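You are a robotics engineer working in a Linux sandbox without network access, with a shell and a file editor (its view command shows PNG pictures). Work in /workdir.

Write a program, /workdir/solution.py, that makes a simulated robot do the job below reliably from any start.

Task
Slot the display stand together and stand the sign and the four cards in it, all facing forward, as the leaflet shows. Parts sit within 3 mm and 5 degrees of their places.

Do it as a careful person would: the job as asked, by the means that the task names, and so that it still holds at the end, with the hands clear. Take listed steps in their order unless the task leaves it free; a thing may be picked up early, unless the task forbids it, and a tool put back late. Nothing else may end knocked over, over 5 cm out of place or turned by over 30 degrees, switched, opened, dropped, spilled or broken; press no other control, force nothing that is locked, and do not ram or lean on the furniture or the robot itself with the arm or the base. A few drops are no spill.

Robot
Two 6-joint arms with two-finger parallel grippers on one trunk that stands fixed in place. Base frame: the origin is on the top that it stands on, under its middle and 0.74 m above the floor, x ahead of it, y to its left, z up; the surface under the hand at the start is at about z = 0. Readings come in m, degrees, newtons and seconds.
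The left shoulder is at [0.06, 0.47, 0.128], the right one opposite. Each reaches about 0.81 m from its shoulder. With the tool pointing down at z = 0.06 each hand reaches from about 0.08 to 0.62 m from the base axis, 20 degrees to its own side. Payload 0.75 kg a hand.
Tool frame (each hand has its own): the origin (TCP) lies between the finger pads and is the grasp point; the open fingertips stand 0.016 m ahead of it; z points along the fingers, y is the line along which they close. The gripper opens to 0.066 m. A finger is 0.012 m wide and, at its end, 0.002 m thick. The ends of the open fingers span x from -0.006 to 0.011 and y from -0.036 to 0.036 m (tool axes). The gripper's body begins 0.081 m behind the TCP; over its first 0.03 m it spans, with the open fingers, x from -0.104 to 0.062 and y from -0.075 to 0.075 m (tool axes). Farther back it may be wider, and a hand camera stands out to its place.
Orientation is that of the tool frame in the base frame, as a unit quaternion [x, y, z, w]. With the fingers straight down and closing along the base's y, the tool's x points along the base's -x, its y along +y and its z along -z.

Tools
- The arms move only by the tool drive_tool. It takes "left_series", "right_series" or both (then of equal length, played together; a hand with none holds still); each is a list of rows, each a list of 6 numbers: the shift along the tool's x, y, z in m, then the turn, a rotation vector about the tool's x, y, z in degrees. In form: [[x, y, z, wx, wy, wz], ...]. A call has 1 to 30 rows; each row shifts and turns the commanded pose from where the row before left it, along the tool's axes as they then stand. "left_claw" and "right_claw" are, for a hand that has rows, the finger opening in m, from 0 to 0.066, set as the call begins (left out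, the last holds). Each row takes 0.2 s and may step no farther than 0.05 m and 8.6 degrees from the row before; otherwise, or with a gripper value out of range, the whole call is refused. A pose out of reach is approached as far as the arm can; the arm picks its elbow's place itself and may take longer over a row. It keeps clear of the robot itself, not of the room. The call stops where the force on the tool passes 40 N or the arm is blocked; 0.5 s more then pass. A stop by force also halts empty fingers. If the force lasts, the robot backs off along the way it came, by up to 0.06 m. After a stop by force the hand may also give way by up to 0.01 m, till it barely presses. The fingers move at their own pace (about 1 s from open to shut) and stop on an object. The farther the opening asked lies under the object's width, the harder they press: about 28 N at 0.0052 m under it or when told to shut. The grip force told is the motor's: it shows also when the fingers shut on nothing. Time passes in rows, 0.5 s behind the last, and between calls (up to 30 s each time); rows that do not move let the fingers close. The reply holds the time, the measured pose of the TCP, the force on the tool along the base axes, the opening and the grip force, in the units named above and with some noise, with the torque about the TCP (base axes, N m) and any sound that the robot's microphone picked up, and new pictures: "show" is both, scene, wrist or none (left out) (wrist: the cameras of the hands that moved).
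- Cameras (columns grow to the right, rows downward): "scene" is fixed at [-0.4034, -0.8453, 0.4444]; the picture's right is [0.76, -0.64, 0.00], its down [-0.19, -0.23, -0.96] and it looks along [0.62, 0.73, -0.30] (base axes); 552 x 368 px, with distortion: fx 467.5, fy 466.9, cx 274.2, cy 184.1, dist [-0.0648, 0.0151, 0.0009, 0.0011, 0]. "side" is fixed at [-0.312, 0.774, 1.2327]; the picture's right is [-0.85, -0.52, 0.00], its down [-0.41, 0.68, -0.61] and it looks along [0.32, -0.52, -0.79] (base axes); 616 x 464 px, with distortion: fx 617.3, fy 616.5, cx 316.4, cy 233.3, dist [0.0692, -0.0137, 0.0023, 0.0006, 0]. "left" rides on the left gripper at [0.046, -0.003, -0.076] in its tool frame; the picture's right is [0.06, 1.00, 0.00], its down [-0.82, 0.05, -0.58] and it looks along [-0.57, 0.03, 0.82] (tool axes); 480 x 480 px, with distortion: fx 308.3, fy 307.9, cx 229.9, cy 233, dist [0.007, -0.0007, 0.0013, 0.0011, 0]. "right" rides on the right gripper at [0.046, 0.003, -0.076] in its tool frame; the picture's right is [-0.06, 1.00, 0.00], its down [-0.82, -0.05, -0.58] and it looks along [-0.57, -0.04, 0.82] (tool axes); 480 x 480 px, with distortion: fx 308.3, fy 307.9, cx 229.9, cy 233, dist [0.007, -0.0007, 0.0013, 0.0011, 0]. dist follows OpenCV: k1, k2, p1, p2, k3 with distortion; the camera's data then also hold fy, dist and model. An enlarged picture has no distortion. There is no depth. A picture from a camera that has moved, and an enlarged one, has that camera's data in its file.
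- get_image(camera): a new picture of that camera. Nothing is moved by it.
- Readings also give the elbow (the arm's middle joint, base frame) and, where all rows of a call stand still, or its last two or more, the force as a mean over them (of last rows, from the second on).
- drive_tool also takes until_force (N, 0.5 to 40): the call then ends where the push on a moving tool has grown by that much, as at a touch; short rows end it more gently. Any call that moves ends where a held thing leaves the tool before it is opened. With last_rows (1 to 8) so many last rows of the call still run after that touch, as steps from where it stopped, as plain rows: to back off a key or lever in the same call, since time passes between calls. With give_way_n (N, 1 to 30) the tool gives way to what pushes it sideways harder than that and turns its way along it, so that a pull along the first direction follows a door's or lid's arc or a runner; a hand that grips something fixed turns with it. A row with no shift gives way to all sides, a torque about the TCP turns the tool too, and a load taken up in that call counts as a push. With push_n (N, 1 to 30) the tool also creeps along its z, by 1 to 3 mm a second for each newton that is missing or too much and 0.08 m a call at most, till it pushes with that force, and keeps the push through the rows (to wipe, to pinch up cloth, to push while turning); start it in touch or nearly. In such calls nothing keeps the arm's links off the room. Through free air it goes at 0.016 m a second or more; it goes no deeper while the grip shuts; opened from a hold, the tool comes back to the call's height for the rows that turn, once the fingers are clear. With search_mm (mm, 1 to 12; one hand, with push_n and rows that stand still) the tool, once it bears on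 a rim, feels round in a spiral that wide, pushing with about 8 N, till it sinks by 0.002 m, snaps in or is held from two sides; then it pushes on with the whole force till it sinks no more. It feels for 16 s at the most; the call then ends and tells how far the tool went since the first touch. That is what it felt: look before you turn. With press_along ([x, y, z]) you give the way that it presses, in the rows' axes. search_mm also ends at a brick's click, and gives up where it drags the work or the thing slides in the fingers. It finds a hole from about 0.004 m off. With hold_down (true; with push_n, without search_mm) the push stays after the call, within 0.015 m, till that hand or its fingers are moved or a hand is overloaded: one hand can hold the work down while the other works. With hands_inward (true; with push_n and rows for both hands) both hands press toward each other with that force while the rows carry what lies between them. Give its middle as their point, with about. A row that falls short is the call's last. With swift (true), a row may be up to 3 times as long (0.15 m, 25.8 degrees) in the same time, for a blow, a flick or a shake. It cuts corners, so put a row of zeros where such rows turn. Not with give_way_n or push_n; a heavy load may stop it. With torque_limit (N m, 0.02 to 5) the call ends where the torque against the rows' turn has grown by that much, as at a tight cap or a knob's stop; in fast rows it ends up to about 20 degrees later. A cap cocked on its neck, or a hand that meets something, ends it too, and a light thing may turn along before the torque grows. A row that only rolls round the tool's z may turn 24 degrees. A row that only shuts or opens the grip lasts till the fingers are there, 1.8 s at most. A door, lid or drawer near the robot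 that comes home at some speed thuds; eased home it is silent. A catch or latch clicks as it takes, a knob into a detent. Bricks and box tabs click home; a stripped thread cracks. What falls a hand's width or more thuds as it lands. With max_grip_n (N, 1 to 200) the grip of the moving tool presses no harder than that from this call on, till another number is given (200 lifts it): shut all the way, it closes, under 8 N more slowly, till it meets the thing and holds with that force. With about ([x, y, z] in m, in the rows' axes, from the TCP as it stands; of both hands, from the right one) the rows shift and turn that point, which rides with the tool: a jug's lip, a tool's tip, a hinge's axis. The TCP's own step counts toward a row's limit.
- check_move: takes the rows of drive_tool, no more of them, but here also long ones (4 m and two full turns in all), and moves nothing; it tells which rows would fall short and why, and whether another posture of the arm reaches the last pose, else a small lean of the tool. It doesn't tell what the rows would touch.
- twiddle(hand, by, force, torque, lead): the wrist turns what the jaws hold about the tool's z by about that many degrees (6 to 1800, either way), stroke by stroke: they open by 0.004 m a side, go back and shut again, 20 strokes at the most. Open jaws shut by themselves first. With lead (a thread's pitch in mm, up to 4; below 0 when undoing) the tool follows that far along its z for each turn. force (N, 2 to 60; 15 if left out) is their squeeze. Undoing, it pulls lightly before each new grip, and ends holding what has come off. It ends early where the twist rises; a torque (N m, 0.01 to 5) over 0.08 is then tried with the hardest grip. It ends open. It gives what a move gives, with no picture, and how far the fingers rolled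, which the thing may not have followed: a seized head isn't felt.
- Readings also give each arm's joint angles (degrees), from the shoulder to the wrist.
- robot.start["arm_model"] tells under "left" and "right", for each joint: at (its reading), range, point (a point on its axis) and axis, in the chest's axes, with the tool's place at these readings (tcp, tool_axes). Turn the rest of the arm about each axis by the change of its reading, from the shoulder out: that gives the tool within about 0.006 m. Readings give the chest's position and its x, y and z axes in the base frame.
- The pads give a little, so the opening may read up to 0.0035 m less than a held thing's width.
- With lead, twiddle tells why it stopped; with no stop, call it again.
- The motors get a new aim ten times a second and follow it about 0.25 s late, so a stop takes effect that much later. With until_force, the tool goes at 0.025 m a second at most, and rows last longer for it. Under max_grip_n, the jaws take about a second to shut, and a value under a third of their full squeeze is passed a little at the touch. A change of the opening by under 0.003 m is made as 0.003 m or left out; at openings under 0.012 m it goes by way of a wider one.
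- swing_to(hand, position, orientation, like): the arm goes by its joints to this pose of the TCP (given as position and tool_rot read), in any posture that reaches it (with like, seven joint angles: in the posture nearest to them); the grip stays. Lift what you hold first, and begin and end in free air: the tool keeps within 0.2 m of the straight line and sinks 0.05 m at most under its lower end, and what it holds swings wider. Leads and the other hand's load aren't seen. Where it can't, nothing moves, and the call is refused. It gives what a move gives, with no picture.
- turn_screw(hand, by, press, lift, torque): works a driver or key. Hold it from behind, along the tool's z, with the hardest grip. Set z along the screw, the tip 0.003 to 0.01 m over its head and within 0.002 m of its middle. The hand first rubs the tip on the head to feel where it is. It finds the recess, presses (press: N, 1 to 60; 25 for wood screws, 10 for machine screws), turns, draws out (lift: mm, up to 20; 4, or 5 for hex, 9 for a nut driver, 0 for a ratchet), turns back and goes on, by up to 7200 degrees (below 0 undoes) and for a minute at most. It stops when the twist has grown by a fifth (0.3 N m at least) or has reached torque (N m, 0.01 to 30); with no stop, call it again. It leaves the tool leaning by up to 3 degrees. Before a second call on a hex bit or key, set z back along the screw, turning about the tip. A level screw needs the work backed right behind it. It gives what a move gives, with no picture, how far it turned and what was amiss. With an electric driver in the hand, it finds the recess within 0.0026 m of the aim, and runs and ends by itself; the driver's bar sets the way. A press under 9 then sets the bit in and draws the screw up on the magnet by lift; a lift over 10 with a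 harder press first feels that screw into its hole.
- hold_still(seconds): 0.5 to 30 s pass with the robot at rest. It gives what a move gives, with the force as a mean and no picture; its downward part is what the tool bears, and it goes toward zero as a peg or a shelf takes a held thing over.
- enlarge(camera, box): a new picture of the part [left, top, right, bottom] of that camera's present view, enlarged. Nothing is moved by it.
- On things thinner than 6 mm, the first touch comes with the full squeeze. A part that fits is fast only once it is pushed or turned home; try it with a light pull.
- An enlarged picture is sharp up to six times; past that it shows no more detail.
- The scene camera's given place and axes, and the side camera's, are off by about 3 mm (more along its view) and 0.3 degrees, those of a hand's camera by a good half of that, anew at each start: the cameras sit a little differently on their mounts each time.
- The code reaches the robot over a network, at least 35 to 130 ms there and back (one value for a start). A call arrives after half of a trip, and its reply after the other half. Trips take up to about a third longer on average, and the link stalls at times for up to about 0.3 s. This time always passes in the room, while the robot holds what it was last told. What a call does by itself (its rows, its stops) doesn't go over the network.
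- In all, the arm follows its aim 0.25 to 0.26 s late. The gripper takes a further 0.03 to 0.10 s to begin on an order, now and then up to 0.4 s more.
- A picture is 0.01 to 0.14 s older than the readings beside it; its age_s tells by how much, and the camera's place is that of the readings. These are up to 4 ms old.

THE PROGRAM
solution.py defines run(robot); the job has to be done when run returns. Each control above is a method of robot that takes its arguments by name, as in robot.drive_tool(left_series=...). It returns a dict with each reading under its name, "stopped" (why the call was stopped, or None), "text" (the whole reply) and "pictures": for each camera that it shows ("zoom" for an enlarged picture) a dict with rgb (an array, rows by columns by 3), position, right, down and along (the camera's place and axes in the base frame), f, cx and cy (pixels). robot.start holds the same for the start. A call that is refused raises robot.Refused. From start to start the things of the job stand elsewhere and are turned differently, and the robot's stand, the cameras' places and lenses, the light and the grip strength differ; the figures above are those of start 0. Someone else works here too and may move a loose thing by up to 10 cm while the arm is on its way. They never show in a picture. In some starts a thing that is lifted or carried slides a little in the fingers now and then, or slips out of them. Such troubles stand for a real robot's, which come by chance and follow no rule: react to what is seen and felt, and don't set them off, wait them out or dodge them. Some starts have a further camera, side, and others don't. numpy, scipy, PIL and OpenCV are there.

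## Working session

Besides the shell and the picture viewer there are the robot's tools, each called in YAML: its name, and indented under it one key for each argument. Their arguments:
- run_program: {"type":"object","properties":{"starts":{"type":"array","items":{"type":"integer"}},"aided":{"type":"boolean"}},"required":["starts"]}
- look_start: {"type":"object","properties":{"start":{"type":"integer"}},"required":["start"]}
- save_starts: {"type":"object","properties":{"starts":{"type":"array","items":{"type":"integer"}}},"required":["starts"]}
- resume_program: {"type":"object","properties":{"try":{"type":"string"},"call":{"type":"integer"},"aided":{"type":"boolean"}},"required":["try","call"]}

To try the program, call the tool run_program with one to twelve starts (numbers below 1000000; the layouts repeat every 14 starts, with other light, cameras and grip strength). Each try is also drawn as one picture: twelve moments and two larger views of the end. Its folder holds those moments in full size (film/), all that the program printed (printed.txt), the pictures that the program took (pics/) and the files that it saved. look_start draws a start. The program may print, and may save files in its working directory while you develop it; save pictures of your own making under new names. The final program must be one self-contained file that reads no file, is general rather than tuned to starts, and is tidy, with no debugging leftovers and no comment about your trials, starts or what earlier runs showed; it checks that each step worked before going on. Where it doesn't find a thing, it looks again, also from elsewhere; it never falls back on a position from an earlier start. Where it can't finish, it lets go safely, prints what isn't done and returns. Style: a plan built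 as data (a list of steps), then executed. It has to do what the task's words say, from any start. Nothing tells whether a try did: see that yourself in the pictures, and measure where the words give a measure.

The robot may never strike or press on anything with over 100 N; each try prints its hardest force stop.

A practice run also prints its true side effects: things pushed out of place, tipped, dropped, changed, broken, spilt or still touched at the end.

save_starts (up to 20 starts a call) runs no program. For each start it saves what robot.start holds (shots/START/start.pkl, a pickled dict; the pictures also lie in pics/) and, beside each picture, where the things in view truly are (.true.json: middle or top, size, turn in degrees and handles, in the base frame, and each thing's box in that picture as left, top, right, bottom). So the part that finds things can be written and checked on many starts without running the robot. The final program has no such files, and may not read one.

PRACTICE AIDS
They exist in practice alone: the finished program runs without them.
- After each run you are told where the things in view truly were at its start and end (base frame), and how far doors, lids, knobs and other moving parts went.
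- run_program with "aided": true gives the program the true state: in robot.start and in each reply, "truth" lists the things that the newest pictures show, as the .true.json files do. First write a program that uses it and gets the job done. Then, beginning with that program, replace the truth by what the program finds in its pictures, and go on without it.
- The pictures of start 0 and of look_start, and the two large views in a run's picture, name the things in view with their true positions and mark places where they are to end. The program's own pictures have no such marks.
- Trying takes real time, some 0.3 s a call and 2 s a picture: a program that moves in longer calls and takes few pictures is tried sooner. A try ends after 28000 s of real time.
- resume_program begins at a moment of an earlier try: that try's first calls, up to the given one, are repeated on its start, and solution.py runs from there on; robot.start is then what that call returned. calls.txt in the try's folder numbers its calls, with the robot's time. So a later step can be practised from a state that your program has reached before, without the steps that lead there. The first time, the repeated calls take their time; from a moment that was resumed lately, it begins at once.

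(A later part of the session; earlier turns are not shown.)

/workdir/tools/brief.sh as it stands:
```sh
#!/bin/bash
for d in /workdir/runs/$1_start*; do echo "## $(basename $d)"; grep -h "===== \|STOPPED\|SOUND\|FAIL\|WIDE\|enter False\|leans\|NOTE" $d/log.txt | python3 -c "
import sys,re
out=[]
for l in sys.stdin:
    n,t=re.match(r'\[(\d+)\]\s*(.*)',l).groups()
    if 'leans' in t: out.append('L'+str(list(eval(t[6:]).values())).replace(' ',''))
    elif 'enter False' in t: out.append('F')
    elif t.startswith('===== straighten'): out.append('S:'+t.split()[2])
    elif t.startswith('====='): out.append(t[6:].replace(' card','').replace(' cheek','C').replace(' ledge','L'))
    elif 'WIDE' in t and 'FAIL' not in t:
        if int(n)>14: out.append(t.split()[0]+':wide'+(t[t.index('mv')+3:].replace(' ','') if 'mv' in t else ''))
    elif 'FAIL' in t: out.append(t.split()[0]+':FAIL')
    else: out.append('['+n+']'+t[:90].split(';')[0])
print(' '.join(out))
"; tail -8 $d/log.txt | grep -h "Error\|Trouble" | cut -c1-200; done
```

run_program:
  starts: [92,93,94,95,96,97,98,99,100,101,102,103]

```text
start 92: the program ran to its end; ended at 689 s after 487 calls; force stops 0; side effects: none; picture: runs/031_start92/film.png
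truly, at the start (base frame, m): oak plinth middle [0.151, -0.011, 0.01], turned -90.0 degrees; stepped cheek middle [0.196, 0.266, 0.054], turned -91.0 degrees; stepped cheek middle [0.195, 0.196, 0.054], turned -91.0 degrees; slotted ledge middle [-0.017, 0.239, 0.019], turned -90.0 degrees; slotted ledge middle [0.039, 0.234, 0.019], turned -93.0 degrees; slotted ledge middle [0.095, 0.229, 0.019], turned -90.0 degrees; green stall card middle [0.064, -0.301, 0.061], turned -93.0 degrees; pink stall card middle [0.0, -0.191, 0.061], turned -93.0 degrees; purple stall card middle [-0.006, -0.297, 0.061], turned -93.0 degrees; yellow stall card middle [0.07, -0.195, 0.061], turned -93.0 degrees; stall sign middle [0.14, -0.252, 0.069], turned -93.0 degrees; letter i type block middle [0.377, 0.495, 0.02], turned -98.0 degrees; letter b type block middle [0.377, 0.429, 0.02], turned -96.0 degrees; brass wedge middle [0.441, 0.495, 0.018], turned -95.0 degrees; lantern post middle [0.305, -0.517, 0.065], turned -90.0 degrees; green t-shirt middle [0.304, -0.292, 0.023], its own corners (two of the hem, then the upper outer ends) [[0.215, -0.312, 0.002], [0.285, -0.371, 0.015], [0.359, -0.38, 0.011], [0.269, -0.191, 0.001]], the middle of its top edge [0.411, -0.325, 0.014], 24% lying open
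truly, at the end (base frame, m): oak plinth middle [0.151, -0.011, 0.01], turned -90.0 degrees; stepped cheek middle [0.151, 0.048, 0.054], turned -90.0 degrees; stepped cheek middle [0.151, -0.072, 0.054], turned -90.0 degrees; slotted ledge middle [0.196, -0.012, 0.098], turned -90.0 degrees; slotted ledge middle [0.152, -0.012, 0.068], turned -90.0 degrees; slotted ledge middle [0.108, -0.011, 0.038], turned -90.0 degrees; green stall card middle [0.108, 0.029, 0.09], turned -90.0 degrees; pink stall card middle [0.108, -0.052, 0.09], turned -90.0 degrees; purple stall card middle [0.152, 0.029, 0.12], turned -90.0 degrees; yellow stall card middle [0.152, -0.053, 0.12], turned -90.0 degrees; stall sign middle [0.195, -0.012, 0.158], turned -90.0 degrees; stall card rack middle [0.069, -0.249, 0.01], turned -93.0 degrees; stand parts board middle [0.115, 0.233, 0.01], turned -91.0 degrees; green t-shirt middle [0.304, -0.292, 0.023], its own corners (two of the hem, then the upper outer ends) [[0.215, -0.312, 0.002], [0.285, -0.371, 0.015], [0.359, -0.38, 0.011], [0.269, -0.191, 0.001]], the middle of its top edge [0.411, -0.325, 0.014], 24% lying open; lantern post middle [0.25, -0.517, 0.065], turned -90.0 degrees; crescent type block middle [0.249, 0.429, 0.02], turned -86.0 degrees
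The stand is together, with the sign and the four cards in it.

start 93: the program ran to its end; ended at 597 s after 459 calls; force stops 0; side effects: none; picture: runs/031_start93/film.png
truly, at the start (base frame, m): oak plinth middle [0.185, -0.006, 0.01], turned -90.0 degrees; stepped cheek middle [0.195, 0.28, 0.054], turned -85.0 degrees; stepped cheek middle [0.201, 0.21, 0.054], turned -85.0 degrees; slotted ledge middle [-0.014, 0.231, 0.019], turned -84.0 degrees; slotted ledge middle [0.042, 0.232, 0.019], turned -87.0 degrees; slotted ledge middle [0.099, 0.232, 0.019], turned -84.0 degrees; green stall card middle [0.062, -0.303, 0.061], turned -94.0 degrees; pink stall card middle [0.0, -0.192, 0.061], turned -94.0 degrees; purple stall card middle [-0.008, -0.298, 0.061], turned -94.0 degrees; yellow stall card middle [0.07, -0.198, 0.061], turned -94.0 degrees; stall sign middle [0.139, -0.256, 0.069], turned -94.0 degrees; lantern post middle [0.305, -0.517, 0.065], turned -90.0 degrees; purple lantern panel middle [0.356, -0.545, 0.057], turned -90.0 degrees; lantern post middle [0.25, -0.517, 0.065], turned -90.0 degrees; green lantern panel middle [0.39, -0.545, 0.057], turned -90.0 degrees; lantern post middle [0.305, -0.573, 0.065], turned -90.0 degrees
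truly, at the end (base frame, m): oak plinth middle [0.185, -0.004, 0.01], turned -90.0 degrees; stepped cheek middle [0.185, 0.056, 0.054], turned -90.0 degrees; stepped cheek middle [0.184, -0.064, 0.054], turned -90.0 degrees; slotted ledge middle [0.229, -0.004, 0.098], turned -90.0 degrees; slotted ledge middle [0.184, -0.004, 0.068], turned -90.0 degrees; slotted ledge middle [0.14, -0.004, 0.038], turned -90.0 degrees; green stall card middle [0.14, 0.037, 0.09], turned -90.0 degrees; pink stall card middle [0.14, -0.046, 0.09], turned -90.0 degrees; purple stall card middle [0.185, 0.037, 0.12], turned -90.0 degrees; yellow stall card middle [0.185, -0.046, 0.12], turned -90.0 degrees; stall sign middle [0.227, -0.005, 0.158], turned -90.0 degrees; stall card rack middle [0.068, -0.251, 0.01], turned -94.0 degrees; stand parts board middle [0.118, 0.238, 0.01], turned -85.0 degrees; green t-shirt middle [0.304, -0.292, 0.023], its own corners (two of the hem, then the upper outer ends) [[0.215, -0.312, 0.002], [0.285, -0.371, 0.015], [0.359, -0.38, 0.011], [0.269, -0.191, 0.001]], the middle of its top edge [0.411, -0.325, 0.014], 24% lying open; lantern post middle [0.25, -0.517, 0.065], turned -90.0 degrees; crescent type block middle [0.249, 0.429, 0.02], turned -86.0 degrees
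The stand is together, with the sign and the four cards in it.

start 94: the program ran to its end; ended at 576 s after 427 calls; force stops 0; side effects: none; picture: runs/031_start94/film.png
truly, at the start (base frame, m): oak plinth middle [0.165, -0.002, 0.01], turned -86.0 degrees; stepped cheek middle [0.212, 0.28, 0.054], turned -88.0 degrees; stepped cheek middle [0.215, 0.21, 0.054], turned -88.0 degrees; slotted ledge middle [0.002, 0.242, 0.019], turned -87.0 degrees; slotted ledge middle [0.058, 0.24, 0.019], turned -90.0 degrees; slotted ledge middle [0.114, 0.238, 0.019], turned -87.0 degrees; green stall card middle [0.097, -0.294, 0.061], turned -89.0 degrees; pink stall card middle [0.024, -0.189, 0.061], turned -89.0 degrees; purple stall card middle [0.027, -0.295, 0.061], turned -89.0 degrees; yellow stall card middle [0.094, -0.188, 0.061], turned -89.0 degrees; stall sign middle [0.169, -0.239, 0.069], turned -89.0 degrees; lantern post middle [0.305, -0.517, 0.065], turned -90.0 degrees; letter i type block middle [0.377, 0.495, 0.02], turned -98.0 degrees; letter b type block middle [0.377, 0.429, 0.02], turned -96.0 degrees; brass wedge middle [0.441, 0.495, 0.018], turned -95.0 degrees; lantern post middle [0.25, -0.517, 0.065], turned -90.0 degrees
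truly, at the end (base frame, m): oak plinth middle [0.165, -0.002, 0.01], turned -86.0 degrees; stepped cheek middle [0.161, 0.058, 0.054], turned -86.0 degrees; stepped cheek middle [0.169, -0.062, 0.054], turned -86.0 degrees; slotted ledge middle [0.209, 0.002, 0.098], turned -86.0 degrees; slotted ledge middle [0.164, -0.001, 0.068], turned -86.0 degrees; slotted ledge middle [0.121, -0.004, 0.038], turned -86.0 degrees; green stall card middle [0.118, 0.037, 0.09], turned -86.0 degrees; pink stall card middle [0.124, -0.045, 0.09], turned -86.0 degrees; purple stall card middle [0.162, 0.04, 0.12], turned -86.0 degrees; yellow stall card middle [0.167, -0.042, 0.12], turned -86.0 degrees; stall sign middle [0.209, 0.002, 0.158], turned -86.0 degrees; stall card rack middle [0.096, -0.242, 0.01], turned -88.0 degrees; stand parts board middle [0.134, 0.243, 0.01], turned -88.0 degrees; green t-shirt middle [0.304, -0.292, 0.023], its own corners (two of the hem, then the upper outer ends) [[0.215, -0.312, 0.002], [0.285, -0.371, 0.015], [0.359, -0.38, 0.011], [0.269, -0.191, 0.001]], the middle of its top edge [0.411, -0.325, 0.014], 24% lying open; lantern post middle [0.25, -0.517, 0.065], turned -90.0 degrees; crescent type block middle [0.249, 0.429, 0.02], turned -86.0 degrees
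The stand is together, with the sign and the four cards in it.

start 95: the program ran to its end; ended at 628 s after 464 calls; force stops 0; side effects: none; picture: runs/031_start95/film.png
truly, at the start (base frame, m): oak plinth middle [0.186, -0.013, 0.01], turned -87.0 degrees; stepped cheek middle [0.201, 0.275, 0.054], turned -94.0 degrees; stepped cheek middle [0.196, 0.205, 0.054], turned -94.0 degrees; slotted ledge middle [-0.013, 0.26, 0.019], turned -93.0 degrees; slotted ledge middle [0.043, 0.252, 0.019], turned -96.0 degrees; slotted ledge middle [0.099, 0.243, 0.019], turned -93.0 degrees; green stall card middle [0.072, -0.306, 0.061], turned -95.0 degrees; pink stall card middle [0.012, -0.193, 0.061], turned -95.0 degrees; purple stall card middle [0.002, -0.299, 0.061], turned -95.0 degrees; yellow stall card middle [0.082, -0.2, 0.061], turned -95.0 degrees; stall sign middle [0.15, -0.26, 0.069], turned -95.0 degrees; display stand leaflet middle [0.525, 0.027, 0.133], turned -84.0 degrees; lantern post middle [0.305, -0.517, 0.065], turned -90.0 degrees; lantern post middle [0.25, -0.517, 0.065], turned -90.0 degrees; purple lantern panel middle [0.356, -0.545, 0.057], turned -90.0 degrees; lantern post middle [0.305, -0.573, 0.065], turned -90.0 degrees
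truly, at the end (base frame, m): oak plinth middle [0.186, -0.013, 0.01], turned -87.0 degrees; stepped cheek middle [0.184, 0.047, 0.054], turned -87.0 degrees; stepped cheek middle [0.19, -0.073, 0.054], turned -87.0 degrees; slotted ledge middle [0.231, -0.011, 0.098], turned -87.0 degrees; slotted ledge middle [0.187, -0.013, 0.068], turned -87.0 degrees; slotted ledge middle [0.143, -0.016, 0.038], turned -87.0 degrees; green stall card middle [0.141, 0.025, 0.09], turned -87.0 degrees; pink stall card middle [0.145, -0.057, 0.09], turned -87.0 degrees; purple stall card middle [0.185, 0.029, 0.12], turned -87.0 degrees; yellow stall card middle [0.189, -0.053, 0.12], turned -88.0 degrees; stall sign middle [0.229, -0.01, 0.158], turned -87.0 degrees; stall card rack middle [0.079, -0.253, 0.01], turned -95.0 degrees; stand parts board middle [0.119, 0.246, 0.01], turned -94.0 degrees; green t-shirt middle [0.304, -0.292, 0.023], its own corners (two of the hem, then the upper outer ends) [[0.215, -0.312, 0.002], [0.285, -0.371, 0.015], [0.359, -0.38, 0.011], [0.269, -0.191, 0.001]], the middle of its top edge [0.411, -0.325, 0.014], 24% lying open; lantern post middle [0.25, -0.517, 0.065], turned -90.0 degrees; crescent type block middle [0.249, 0.429, 0.02], turned -86.0 degrees
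The stand is together, with the sign and the four cards in it.

start 96: the program ran to its end; ended at 631 s after 490 calls; force stops 0; side effects: none; picture: runs/031_start96/film.png
truly, at the start (base frame, m): oak plinth middle [0.138, -0.006, 0.01], turned -88.0 degrees; stepped cheek middle [0.205, 0.275, 0.054], turned -88.0 degrees; stepped cheek middle [0.208, 0.205, 0.054], turned -88.0 degrees; slotted ledge middle [-0.006, 0.235, 0.019], turned -87.0 degrees; slotted ledge middle [0.051, 0.234, 0.019], turned -90.0 degrees; slotted ledge middle [0.107, 0.232, 0.019], turned -86.0 degrees; green stall card middle [0.065, -0.299, 0.061], turned -100.0 degrees; pink stall card middle [0.013, -0.183, 0.061], turned -100.0 degrees; purple stall card middle [-0.004, -0.288, 0.061], turned -100.0 degrees; yellow stall card middle [0.082, -0.195, 0.061], turned -100.0 degrees; stall sign middle [0.146, -0.26, 0.069], turned -100.0 degrees; lantern post middle [0.305, -0.517, 0.065], turned -90.0 degrees; purple lantern panel middle [0.356, -0.545, 0.057], turned -90.0 degrees; green lantern panel middle [0.39, -0.545, 0.057], turned -90.0 degrees; purple lantern panel middle [0.424, -0.545, 0.057], turned -90.0 degrees; lantern post middle [0.25, -0.517, 0.065], turned -90.0 degrees
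truly, at the end (base frame, m): oak plinth middle [0.139, -0.005, 0.01], turned -87.0 degrees; stepped cheek middle [0.136, 0.055, 0.054], turned -87.0 degrees; stepped cheek middle [0.142, -0.065, 0.054], turned -87.0 degrees; slotted ledge middle [0.183, -0.003, 0.098], turned -87.0 degrees; slotted ledge middle [0.139, -0.005, 0.068], turned -87.0 degrees; slotted ledge middle [0.095, -0.007, 0.038], turned -87.0 degrees; green stall card middle [0.093, 0.034, 0.09], turned -87.0 degrees; pink stall card middle [0.097, -0.048, 0.09], turned -87.0 degrees; purple stall card middle [0.137, 0.036, 0.12], turned -87.0 degrees; yellow stall card middle [0.141, -0.045, 0.12], turned -87.0 degrees; stall sign middle [0.182, -0.003, 0.158], turned -87.0 degrees; stall card rack middle [0.075, -0.249, 0.01], turned -100.0 degrees; stand parts board middle [0.126, 0.237, 0.01], turned -87.0 degrees; green t-shirt middle [0.304, -0.292, 0.023], its own corners (two of the hem, then the upper outer ends) [[0.215, -0.312, 0.002], [0.285, -0.371, 0.015], [0.359, -0.38, 0.011], [0.269, -0.191, 0.001]], the middle of its top edge [0.411, -0.325, 0.014], 24% lying open; lantern post middle [0.25, -0.517, 0.065], turned -90.0 degrees; crescent type block middle [0.249, 0.429, 0.02], turned -86.0 degrees
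The stand is together, with the sign and the four cards in it.

start 97: the program ran to its end; ended at 564 s after 398 calls; force stops 0; side effects: none; picture: runs/031_start97/film.png
truly, at the start (base frame, m): oak plinth middle [0.197, 0.001, 0.01], turned -83.0 degrees; stepped cheek middle [0.198, 0.288, 0.054], turned -90.0 degrees; stepped cheek middle [0.198, 0.218, 0.054], turned -90.0 degrees; slotted ledge middle [-0.014, 0.259, 0.019], turned -89.0 degrees; slotted ledge middle [0.042, 0.254, 0.019], turned -92.0 degrees; slotted ledge middle [0.098, 0.25, 0.019], turned -89.0 degrees; green stall card middle [0.088, -0.299, 0.061], turned -88.0 degrees; pink stall card middle [0.015, -0.195, 0.061], turned -88.0 degrees; purple stall card middle [0.018, -0.301, 0.061], turned -88.0 degrees; yellow stall card middle [0.085, -0.193, 0.061], turned -88.0 degrees; stall sign middle [0.16, -0.244, 0.069], turned -88.0 degrees; lantern post middle [0.305, -0.517, 0.065], turned -90.0 degrees; letter i type block middle [0.377, 0.495, 0.02], turned -98.0 degrees; letter b type block middle [0.377, 0.429, 0.02], turned -96.0 degrees; brass wedge middle [0.441, 0.495, 0.018], turned -95.0 degrees; purple lantern panel middle [0.356, -0.545, 0.057], turned -90.0 degrees
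truly, at the end (base frame, m): oak plinth middle [0.197, 0.002, 0.01], turned -83.0 degrees; stepped cheek middle [0.19, 0.062, 0.054], turned -83.0 degrees; stepped cheek middle [0.205, -0.057, 0.054], turned -83.0 degrees; slotted ledge middle [0.241, 0.008, 0.098], turned -83.0 degrees; slotted ledge middle [0.198, 0.002, 0.068], turned -83.0 degrees; slotted ledge middle [0.154, -0.003, 0.038], turned -83.0 degrees; green stall card middle [0.149, 0.038, 0.09], turned -83.0 degrees; pink stall card middle [0.159, -0.043, 0.09], turned -83.0 degrees; purple stall card middle [0.193, 0.043, 0.12], turned -83.0 degrees; yellow stall card middle [0.203, -0.039, 0.12], turned -83.0 degrees; stall sign middle [0.241, 0.008, 0.158], turned -83.0 degrees; stall card rack middle [0.088, -0.248, 0.01], turned -88.0 degrees; stand parts board middle [0.118, 0.254, 0.01], turned -90.0 degrees; green t-shirt middle [0.304, -0.292, 0.023], its own corners (two of the hem, then the upper outer ends) [[0.215, -0.312, 0.002], [0.285, -0.371, 0.015], [0.359, -0.38, 0.011], [0.269, -0.191, 0.001]], the middle of its top edge [0.411, -0.325, 0.014], 24% lying open; lantern post middle [0.25, -0.517, 0.065], turned -90.0 degrees; crescent type block middle [0.249, 0.429, 0.02], turned -86.0 degrees
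The stand is together, with the sign and the four cards in it.

start 98: the program ran to its end; ended at 524 s after 393 calls; force stops 0; side effects: none; picture: runs/031_start98/film.png
truly, at the start (base frame, m): oak plinth middle [0.183, -0.014, 0.01], turned -104.0 degrees; stepped cheek middle [0.191, 0.271, 0.054], turned -87.0 degrees; stepped cheek middle [0.195, 0.201, 0.054], turned -87.0 degrees; slotted ledge middle [-0.019, 0.23, 0.019], turned -86.0 degrees; slotted ledge middle [0.037, 0.228, 0.019], turned -89.0 degrees; slotted ledge middle [0.093, 0.227, 0.019], turned -86.0 degrees; green stall card middle [0.077, -0.311, 0.061], turned -96.0 degrees; pink stall card middle [0.019, -0.198, 0.061], turned -96.0 degrees; purple stall card middle [0.008, -0.304, 0.061], turned -96.0 degrees; yellow stall card middle [0.089, -0.206, 0.061], turned -96.0 degrees; stall sign middle [0.156, -0.267, 0.069], turned -96.0 degrees; letter i type block middle [0.377, 0.495, 0.02], turned -98.0 degrees; letter b type block middle [0.377, 0.429, 0.02], turned -96.0 degrees; brass wedge middle [0.441, 0.495, 0.018], turned -95.0 degrees; green t-shirt middle [0.304, -0.292, 0.023], its own corners (two of the hem, then the upper outer ends) [[0.215, -0.312, 0.002], [0.285, -0.371, 0.015], [0.359, -0.38, 0.011], [0.269, -0.191, 0.001]], the middle of its top edge [0.411, -0.325, 0.014], 24% lying open; letter m type block middle [0.313, 0.495, 0.02], turned -87.0 degrees
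truly, at the end (base frame, m): oak plinth middle [0.183, -0.013, 0.01], turned -104.0 degrees; stepped cheek middle [0.198, 0.045, 0.054], turned -104.0 degrees; stepped cheek middle [0.169, -0.071, 0.054], turned -104.0 degrees; slotted ledge middle [0.226, -0.023, 0.098], turned -104.0 degrees; slotted ledge middle [0.184, -0.013, 0.068], turned -104.0 degrees; slotted ledge middle [0.141, -0.002, 0.038], turned -104.0 degrees; green stall card middle [0.152, 0.037, 0.09], turned -104.0 degrees; pink stall card middle [0.131, -0.042, 0.09], turned -104.0 degrees; purple stall card middle [0.194, 0.027, 0.12], turned -104.0 degrees; yellow stall card middle [0.174, -0.053, 0.12], turned -104.0 degrees; stall sign middle [0.227, -0.024, 0.158], turned -104.0 degrees; stall card rack middle [0.086, -0.26, 0.01], turned -96.0 degrees; stand parts board middle [0.113, 0.232, 0.01], turned -87.0 degrees; green t-shirt middle [0.304, -0.292, 0.023], its own corners (two of the hem, then the upper outer ends) [[0.215, -0.312, 0.002], [0.285, -0.371, 0.015], [0.359, -0.38, 0.011], [0.269, -0.191, 0.001]], the middle of its top edge [0.411, -0.325, 0.014], 24% lying open; lantern post middle [0.305, -0.517, 0.065], turned -90.0 degrees; crescent type block middle [0.249, 0.429, 0.02], turned -86.0 degrees
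The stand is together, with the sign and the four cards in it.

start 99: the program ran to its end; ended at 631 s after 458 calls; force stops 0; side effects: none; picture: runs/031_start99/film.png
truly, at the start (base frame, m): oak plinth middle [0.156, -0.006, 0.01], turned -93.0 degrees; stepped cheek middle [0.212, 0.275, 0.054], turned -88.0 degrees; stepped cheek middle [0.215, 0.205, 0.054], turned -88.0 degrees; slotted ledge middle [0.001, 0.236, 0.019], turned -87.0 degrees; slotted ledge middle [0.057, 0.234, 0.019], turned -90.0 degrees; slotted ledge middle [0.113, 0.232, 0.019], turned -86.0 degrees; green stall card middle [0.072, -0.296, 0.061], turned -97.0 degrees; pink stall card middle [0.015, -0.183, 0.061], turned -97.0 degrees; purple stall card middle [0.002, -0.288, 0.061], turned -97.0 degrees; yellow stall card middle [0.084, -0.191, 0.061], turned -97.0 degrees; stall sign middle [0.151, -0.252, 0.069], turned -97.0 degrees; lantern post middle [0.305, -0.517, 0.065], turned -90.0 degrees; lantern post middle [0.25, -0.517, 0.065], turned -90.0 degrees; green t-shirt middle [0.304, -0.292, 0.023], its own corners (two of the hem, then the upper outer ends) [[0.215, -0.312, 0.002], [0.285, -0.371, 0.015], [0.359, -0.38, 0.011], [0.269, -0.191, 0.001]], the middle of its top edge [0.411, -0.325, 0.014], 24% lying open; purple lantern panel middle [0.356, -0.545, 0.057], turned -90.0 degrees; lantern post middle [0.305, -0.573, 0.065], turned -90.0 degrees
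truly, at the end (base frame, m): oak plinth middle [0.156, -0.004, 0.01], turned -93.0 degrees; stepped cheek middle [0.159, 0.055, 0.054], turned -93.0 degrees; stepped cheek middle [0.153, -0.064, 0.054], turned -93.0 degrees; slotted ledge middle [0.2, -0.007, 0.098], turned -93.0 degrees; slotted ledge middle [0.156, -0.005, 0.068], turned -93.0 degrees; slotted ledge middle [0.112, -0.002, 0.038], turned -93.0 degrees; green stall card middle [0.114, 0.039, 0.09], turned -93.0 degrees; pink stall card middle [0.11, -0.043, 0.09], turned -93.0 degrees; purple stall card middle [0.157, 0.036, 0.12], turned -93.0 degrees; yellow stall card middle [0.153, -0.045, 0.12], turned -93.0 degrees; stall sign middle [0.198, -0.007, 0.158], turned -93.0 degrees; stall card rack middle [0.08, -0.245, 0.01], turned -97.0 degrees; stand parts board middle [0.133, 0.237, 0.01], turned -88.0 degrees; green t-shirt middle [0.304, -0.292, 0.023], its own corners (two of the hem, then the upper outer ends) [[0.215, -0.312, 0.002], [0.285, -0.371, 0.015], [0.359, -0.38, 0.011], [0.269, -0.191, 0.001]], the middle of its top edge [0.411, -0.325, 0.014], 24% lying open; lantern post middle [0.25, -0.517, 0.065], turned -90.0 degrees; crescent type block middle [0.249, 0.429, 0.02], turned -86.0 degrees
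front ledge, attempt 1: the front ledge is not where it was
The stand is together, with the sign and the four cards in it.

start 100: the program ran to its end; ended at 495 s after 369 calls; force stops 0; side effects: none; picture: runs/031_start100/film.png
truly, at the start (base frame, m): oak plinth middle [0.14, 0.015, 0.01], turned -96.0 degrees; stepped cheek middle [0.211, 0.293, 0.054], turned -86.0 degrees; stepped cheek middle [0.216, 0.223, 0.054], turned -86.0 degrees; slotted ledge middle [0.002, 0.248, 0.019], turned -85.0 degrees; slotted ledge middle [0.058, 0.247, 0.019], turned -88.0 degrees; slotted ledge middle [0.114, 0.247, 0.019], turned -84.0 degrees; green stall card middle [0.07, -0.305, 0.061], turned -92.0 degrees; pink stall card middle [0.004, -0.197, 0.061], turned -92.0 degrees; purple stall card middle [0.0, -0.303, 0.061], turned -92.0 degrees; yellow stall card middle [0.074, -0.199, 0.061], turned -92.0 degrees; stall sign middle [0.146, -0.255, 0.069], turned -92.0 degrees; green t-shirt middle [0.304, -0.292, 0.023], its own corners (two of the hem, then the upper outer ends) [[0.215, -0.312, 0.002], [0.285, -0.371, 0.015], [0.359, -0.38, 0.011], [0.269, -0.191, 0.001]], the middle of its top edge [0.411, -0.325, 0.014], 24% lying open; display stand leaflet middle [0.56, -0.094, 0.133], turned -91.0 degrees; lantern post middle [0.305, -0.517, 0.065], turned -90.0 degrees; lantern post middle [0.25, -0.517, 0.065], turned -90.0 degrees; purple lantern panel middle [0.356, -0.545, 0.057], turned -90.0 degrees
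truly, at the end (base frame, m): oak plinth middle [0.14, 0.015, 0.01], turned -96.0 degrees; stepped cheek middle [0.145, 0.075, 0.054], turned -96.0 degrees; stepped cheek middle [0.134, -0.045, 0.054], turned -96.0 degrees; slotted ledge middle [0.183, 0.011, 0.098], turned -96.0 degrees; slotted ledge middle [0.14, 0.015, 0.068], turned -95.0 degrees; slotted ledge middle [0.096, 0.02, 0.038], turned -96.0 degrees; green stall card middle [0.1, 0.061, 0.09], turned -96.0 degrees; pink stall card middle [0.092, -0.021, 0.09], turned -96.0 degrees; purple stall card middle [0.143, 0.056, 0.12], turned -95.0 degrees; yellow stall card middle [0.136, -0.026, 0.12], turned -96.0 degrees; stall sign middle [0.184, 0.01, 0.158], turned -96.0 degrees; stall card rack middle [0.074, -0.253, 0.01], turned -92.0 degrees; stand parts board middle [0.134, 0.253, 0.01], turned -86.0 degrees; green t-shirt middle [0.304, -0.292, 0.023], its own corners (two of the hem, then the upper outer ends) [[0.215, -0.312, 0.002], [0.285, -0.371, 0.015], [0.359, -0.38, 0.011], [0.269, -0.191, 0.001]], the middle of its top edge [0.411, -0.325, 0.014], 24% lying open; lantern post middle [0.25, -0.517, 0.065], turned -90.0 degrees; crescent type block middle [0.249, 0.429, 0.02], turned -86.0 degrees
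The stand is together, with the sign and the four cards in it.

start 101: the program ran to its end; ended at 558 s after 438 calls; force stops 0; side effects: none; picture: runs/031_start101/film.png
truly, at the start (base frame, m): oak plinth middle [0.179, 0.002, 0.01], turned -87.0 degrees; stepped cheek middle [0.191, 0.281, 0.054], turned -86.0 degrees; stepped cheek middle [0.195, 0.211, 0.054], turned -86.0 degrees; slotted ledge middle [-0.019, 0.236, 0.019], turned -85.0 degrees; slotted ledge middle [0.038, 0.236, 0.019], turned -88.0 degrees; slotted ledge middle [0.094, 0.235, 0.019], turned -85.0 degrees; green stall card middle [0.072, -0.312, 0.061], turned -93.0 degrees; pink stall card middle [0.007, -0.202, 0.061], turned -93.0 degrees; purple stall card middle [0.002, -0.308, 0.061], turned -93.0 degrees; yellow stall card middle [0.077, -0.206, 0.061], turned -93.0 degrees; stall sign middle [0.148, -0.262, 0.069], turned -93.0 degrees; letter i type block middle [0.377, 0.495, 0.02], turned -98.0 degrees; letter b type block middle [0.377, 0.429, 0.02], turned -96.0 degrees; brass wedge middle [0.441, 0.495, 0.018], turned -95.0 degrees; letter m type block middle [0.313, 0.495, 0.02], turned -87.0 degrees; type board middle [0.345, 0.462, 0.004], turned -90.0 degrees
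truly, at the end (base frame, m): oak plinth middle [0.179, 0.002, 0.01], turned -87.0 degrees; stepped cheek middle [0.176, 0.062, 0.054], turned -87.0 degrees; stepped cheek middle [0.182, -0.058, 0.054], turned -87.0 degrees; slotted ledge middle [0.223, 0.005, 0.098], turned -87.0 degrees; slotted ledge middle [0.179, 0.002, 0.068], turned -87.0 degrees; slotted ledge middle [0.136, 0.0, 0.038], turned -87.0 degrees; green stall card middle [0.134, 0.041, 0.09], turned -87.0 degrees; pink stall card middle [0.138, -0.041, 0.09], turned -87.0 degrees; purple stall card middle [0.178, 0.043, 0.12], turned -87.0 degrees; yellow stall card middle [0.182, -0.039, 0.12], turned -87.0 degrees; stall sign middle [0.224, 0.004, 0.158], turned -87.0 degrees; stall card rack middle [0.076, -0.259, 0.01], turned -93.0 degrees; stand parts board middle [0.113, 0.241, 0.01], turned -86.0 degrees; green t-shirt middle [0.304, -0.292, 0.023], its own corners (two of the hem, then the upper outer ends) [[0.215, -0.312, 0.002], [0.285, -0.371, 0.015], [0.359, -0.38, 0.011], [0.269, -0.191, 0.001]], the middle of its top edge [0.411, -0.325, 0.014], 24% lying open; lantern post middle [0.25, -0.517, 0.065], turned -90.0 degrees; crescent type block middle [0.249, 0.429, 0.02], turned -86.0 degrees
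The stand is together, with the sign and the four cards in it.

start 102: the program ran to its end; ended at 602 s after 442 calls; force stops 0; side effects: none; picture: runs/031_start102/film.png
truly, at the start (base frame, m): oak plinth middle [0.164, -0.014, 0.01], turned -82.0 degrees; stepped cheek middle [0.191, 0.269, 0.054], turned -89.0 degrees; stepped cheek middle [0.192, 0.199, 0.054], turned -89.0 degrees; slotted ledge middle [-0.021, 0.235, 0.019], turned -88.0 degrees; slotted ledge middle [0.035, 0.232, 0.019], turned -91.0 degrees; slotted ledge middle [0.091, 0.229, 0.019], turned -88.0 degrees; green stall card middle [0.061, -0.304, 0.061], turned -94.0 degrees; pink stall card middle [-0.001, -0.193, 0.061], turned -94.0 degrees; purple stall card middle [-0.009, -0.299, 0.061], turned -94.0 degrees; yellow stall card middle [0.069, -0.198, 0.061], turned -94.0 degrees; stall sign middle [0.138, -0.257, 0.069], turned -94.0 degrees; letter i type block middle [0.377, 0.495, 0.02], turned -98.0 degrees; letter b type block middle [0.377, 0.429, 0.02], turned -96.0 degrees; brass wedge middle [0.441, 0.495, 0.018], turned -95.0 degrees; letter m type block middle [0.313, 0.495, 0.02], turned -87.0 degrees; letter a type block middle [0.313, 0.429, 0.02], turned -93.0 degrees
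truly, at the end (base frame, m): oak plinth middle [0.164, -0.014, 0.01], turned -82.0 degrees; stepped cheek middle [0.156, 0.045, 0.054], turned -82.0 degrees; stepped cheek middle [0.172, -0.074, 0.054], turned -82.0 degrees; slotted ledge middle [0.208, -0.008, 0.098], turned -82.0 degrees; slotted ledge middle [0.164, -0.014, 0.068], turned -82.0 degrees; slotted ledge middle [0.12, -0.019, 0.038], turned -82.0 degrees; green stall card middle [0.115, 0.022, 0.09], turned -82.0 degrees; pink stall card middle [0.126, -0.06, 0.09], turned -82.0 degrees; purple stall card middle [0.159, 0.027, 0.12], turned -82.0 degrees; yellow stall card middle [0.169, -0.056, 0.12], turned -83.0 degrees; stall sign middle [0.206, -0.008, 0.158], turned -82.0 degrees; stall card rack middle [0.067, -0.252, 0.01], turned -94.0 degrees; stand parts board middle [0.111, 0.234, 0.01], turned -89.0 degrees; green t-shirt middle [0.304, -0.292, 0.023], its own corners (two of the hem, then the upper outer ends) [[0.215, -0.312, 0.002], [0.285, -0.371, 0.015], [0.359, -0.38, 0.011], [0.269, -0.191, 0.001]], the middle of its top edge [0.411, -0.325, 0.014], 24% lying open; lantern post middle [0.25, -0.517, 0.065], turned -90.0 degrees; lantern post middle [0.305, -0.517, 0.065], turned -90.0 degrees
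The stand is together, with the sign and the four cards in it.

start 103: the program ran to its end; ended at 522 s after 399 calls; force stops 0; side effects: none; picture: runs/031_start103/film.png
truly, at the start (base frame, m): oak plinth middle [0.174, -0.01, 0.01], turned -87.0 degrees; stepped cheek middle [0.212, 0.268, 0.054], turned -97.0 degrees; stepped cheek middle [0.204, 0.198, 0.054], turned -97.0 degrees; slotted ledge middle [-0.002, 0.262, 0.019], turned -96.0 degrees; slotted ledge middle [0.053, 0.251, 0.019], turned -99.0 degrees; slotted ledge middle [0.108, 0.241, 0.019], turned -95.0 degrees; green stall card middle [0.061, -0.31, 0.061], turned -93.0 degrees; pink stall card middle [-0.003, -0.2, 0.061], turned -93.0 degrees; purple stall card middle [-0.009, -0.306, 0.061], turned -93.0 degrees; yellow stall card middle [0.067, -0.204, 0.061], turned -93.0 degrees; stall sign middle [0.138, -0.261, 0.069], turned -93.0 degrees; lantern post middle [0.305, -0.517, 0.065], turned -90.0 degrees; lantern post middle [0.25, -0.517, 0.065], turned -90.0 degrees; display stand leaflet middle [0.512, 0.116, 0.133], turned -92.0 degrees; lantern post middle [0.305, -0.573, 0.065], turned -90.0 degrees; purple lantern panel middle [0.356, -0.545, 0.057], turned -90.0 degrees
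truly, at the end (base frame, m): oak plinth middle [0.174, -0.01, 0.01], turned -87.0 degrees; stepped cheek middle [0.171, 0.049, 0.054], turned -87.0 degrees; stepped cheek middle [0.177, -0.07, 0.054], turned -87.0 degrees; slotted ledge middle [0.218, -0.008, 0.098], turned -87.0 degrees; slotted ledge middle [0.175, -0.011, 0.068], turned -87.0 degrees; slotted ledge middle [0.13, -0.013, 0.038], turned -87.0 degrees; green stall card middle [0.128, 0.028, 0.09], turned -87.0 degrees; pink stall card middle [0.132, -0.054, 0.09], turned -87.0 degrees; purple stall card middle [0.173, 0.03, 0.12], turned -87.0 degrees; yellow stall card middle [0.177, -0.052, 0.12], turned -87.0 degrees; stall sign middle [0.218, -0.009, 0.158], turned -87.0 degrees; stall card rack middle [0.066, -0.258, 0.01], turned -93.0 degrees; stand parts board middle [0.128, 0.242, 0.01], turned -97.0 degrees; green t-shirt middle [0.304, -0.292, 0.023], its own corners (two of the hem, then the upper outer ends) [[0.215, -0.312, 0.002], [0.285, -0.371, 0.015], [0.359, -0.38, 0.011], [0.269, -0.191, 0.001]], the middle of its top edge [0.411, -0.325, 0.014], 24% lying open; lantern post middle [0.25, -0.517, 0.065], turned -90.0 degrees; lantern post middle [0.305, -0.517, 0.065], turned -90.0 degrees
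The stand is together, with the sign and the four cards in it.
```

```bash
cd /workdir && cp -r src old/src7 && tools/brief.sh 031 | sed 's/NOTE The stand is together.*/OK/; s/look[0-9]*:wide\[[^]]*\]/w/g; s/rightC leftC//' | cut -c1-400
```

```text
## 031_start100
 frontL middleL topL sign purple yellow green pink finish L[-2.8,-0.4,0.4,0.1,0.1] S:sign w L[0.9,0.4,0.4,0.1,0.1] [369]OK
## 031_start101
 frontL middleL topL sign w F purple w F w yellow green w F w pink finish L[-5.0,0.9,0.6,0.2,-0.4] S:sign L[0.9,0.7,0.6,-0.3,-0.3] [438]OK
## 031_start102
 frontL middleL topL sign purple yellow green pink w finish L[3.4,-5.2,0.1,-0.2,0.3] S:purple L[3.5,-0.2,0.1,-0.2,0.3] S:sign L[-1.4,0.3,0.1,-0.2,0.1] S:sign L[2.0,0.1,0.2,-0.2,0.3] S:sign L[-1.1,0.3,0.1,-0.2,0.3] [442]OK
## 031_start103
 frontL look21:FAIL w middleL w topL F sign w purple yellow green pink finish L[-5.1,0.0,0.7,-0.3,-0.6] S:sign L[2.1,0.6,0.6,-0.3,-0.6] S:sign L[-0.1,0.5,0.6,-0.4,-0.7] [399]OK
## 031_start92
rightC w leftC frontL middleL F topL sign purple yellow green w pink finish L[1.6,0.5,0.6,-0.0,-0.3] S:sign L[5.2,0.5,0.5,-0.0,0.0] S:sign L[-1.8,0.6,0.5,-0.0,-0.0] S:sign L[1.7,0.6,0.4,-0.1,-0.0] S:sign L[-1.4,0.6,0.5,-0.1,-0.0] S:sign L[1.8,0.6,0.5,-0.1,-0.1] S:sign L[0.0,0.6,0.4,-0.1,-0.1] [487]OK
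## 031_start93
 frontL look20:FAIL w w middleL topL F sign purple yellow green F pink finish L[-4.9,0.5,-3.7,0.0,-0.9] S:sign L[1.8,0.5,-4.5,-0.1,-1.0] S:pink L[2.0,0.5,-4.9,-0.2,0.1] S:yellow L[2.0,0.4,0.5,-0.2,0.0] S:sign L[-1.0,0.5,0.5,-0.3,0.0] [459]OK
## 031_start94
 w frontL middleL w topL sign purple yellow green pink w w finish L[-2.1,0.3,0.1,2.3,3.2] S:sign L[0.1,0.3,0.2,2.7,3.8] S:pink L[0.2,0.1,0.2,2.8,-1.2] S:pink L[0.2,0.1,0.2,2.9,-0.6] S:green L[0.1,0.3,0.0,-0.4,-0.3] [427]OK
## 031_start95
rightC w leftC frontL middleL topL sign w F purple yellow green pink finish L[0.2,1.2,-0.5,2.4,-0.0] S:green L[0.1,1.4,0.2,-0.2,0.1] S:purple w L[1.9,0.4,0.3,-0.3,0.1] S:sign L[-0.9,0.4,0.4,-0.1,0.2] [464]OK
## 031_start96
 w frontL middleL topL sign w purple yellow green w pink finish L[-5.3,0.7,4.7,4.9,1.8] S:sign L[2.0,0.8,5.2,4.9,2.3] S:pink L[2.0,0.8,5.6,4.9,-0.2] S:green L[2.0,0.7,5.6,-0.4,-0.4] S:yellow L[2.2,0.7,0.3,-0.4,-0.4] S:sign L[-0.8,0.7,0.3,-0.4,-0.3] [490]OK
## 031_start97
 frontL middleL topL sign w w w purple w w yellow w green pink finish L[-2.4,0.0,0.3,-0.2,0.1] S:sign L[2.1,0.0,0.5,-0.2,0.2] S:sign L[-1.4,0.1,0.5,-0.2,0.0] S:sign L[0.1,0.1,0.5,-0.2,0.0] [398]OK
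## 031_start98
rightC w leftC frontL middleL topL sign purple w yellow green F pink finish L[-5.4,0.1,0.2,-4.5,-0.0] S:sign L[-0.0,0.1,0.2,-4.9,0.2] S:green w L[0.1,0.1,0.2,0.4,0.1] [393]OK
## 031_start99
 frontL w [87]NOTE front ledge, attempt 1: the front ledge is not where it was recover middleL topL F sign purple yellow green pink finish L[-2.2,0.2,0.2,3.4,-2.0] S:sign L[2.0,0.2,0.2,4.1,-2.5] S:pink L[2.1,0.2,0.3,4.5,-0.1] S:green L[1.9,0.1,0.0,-0.4,0.0] S:sign L[-1.0,0.3,0.1,-0.1,0.1] [458]OK
```

```bash
cd /workdir; ls; wc -l src/*.py solution.py; cat tools/build.py
```

```text
exp
old
pics
runs
scratch
shots
solution.py
src
start0
tools
   222 src/a_geom.py
    92 src/b_parts.py
   298 src/c_vision.py
   238 src/d_arm.py
    81 src/e_plan.py
   206 src/f_world.py
   341 src/g_job.py
  1587 solution.py
  3065 total
import sys,glob
src=''.join(open(f).read() for f in sorted(glob.glob('/workdir/src/*.py')))
if 'final' not in sys.argv:
    hooks=open('/workdir/tools/hooks.py').read()+''.join(open(f).read() for f in sys.argv[1:])
    src+=open('/workdir/tools/dev.py').read().replace('HOOKS\n',hooks)
open('/workdir/solution.py','w').write(src)
compile(src,'solution.py','exec')
```

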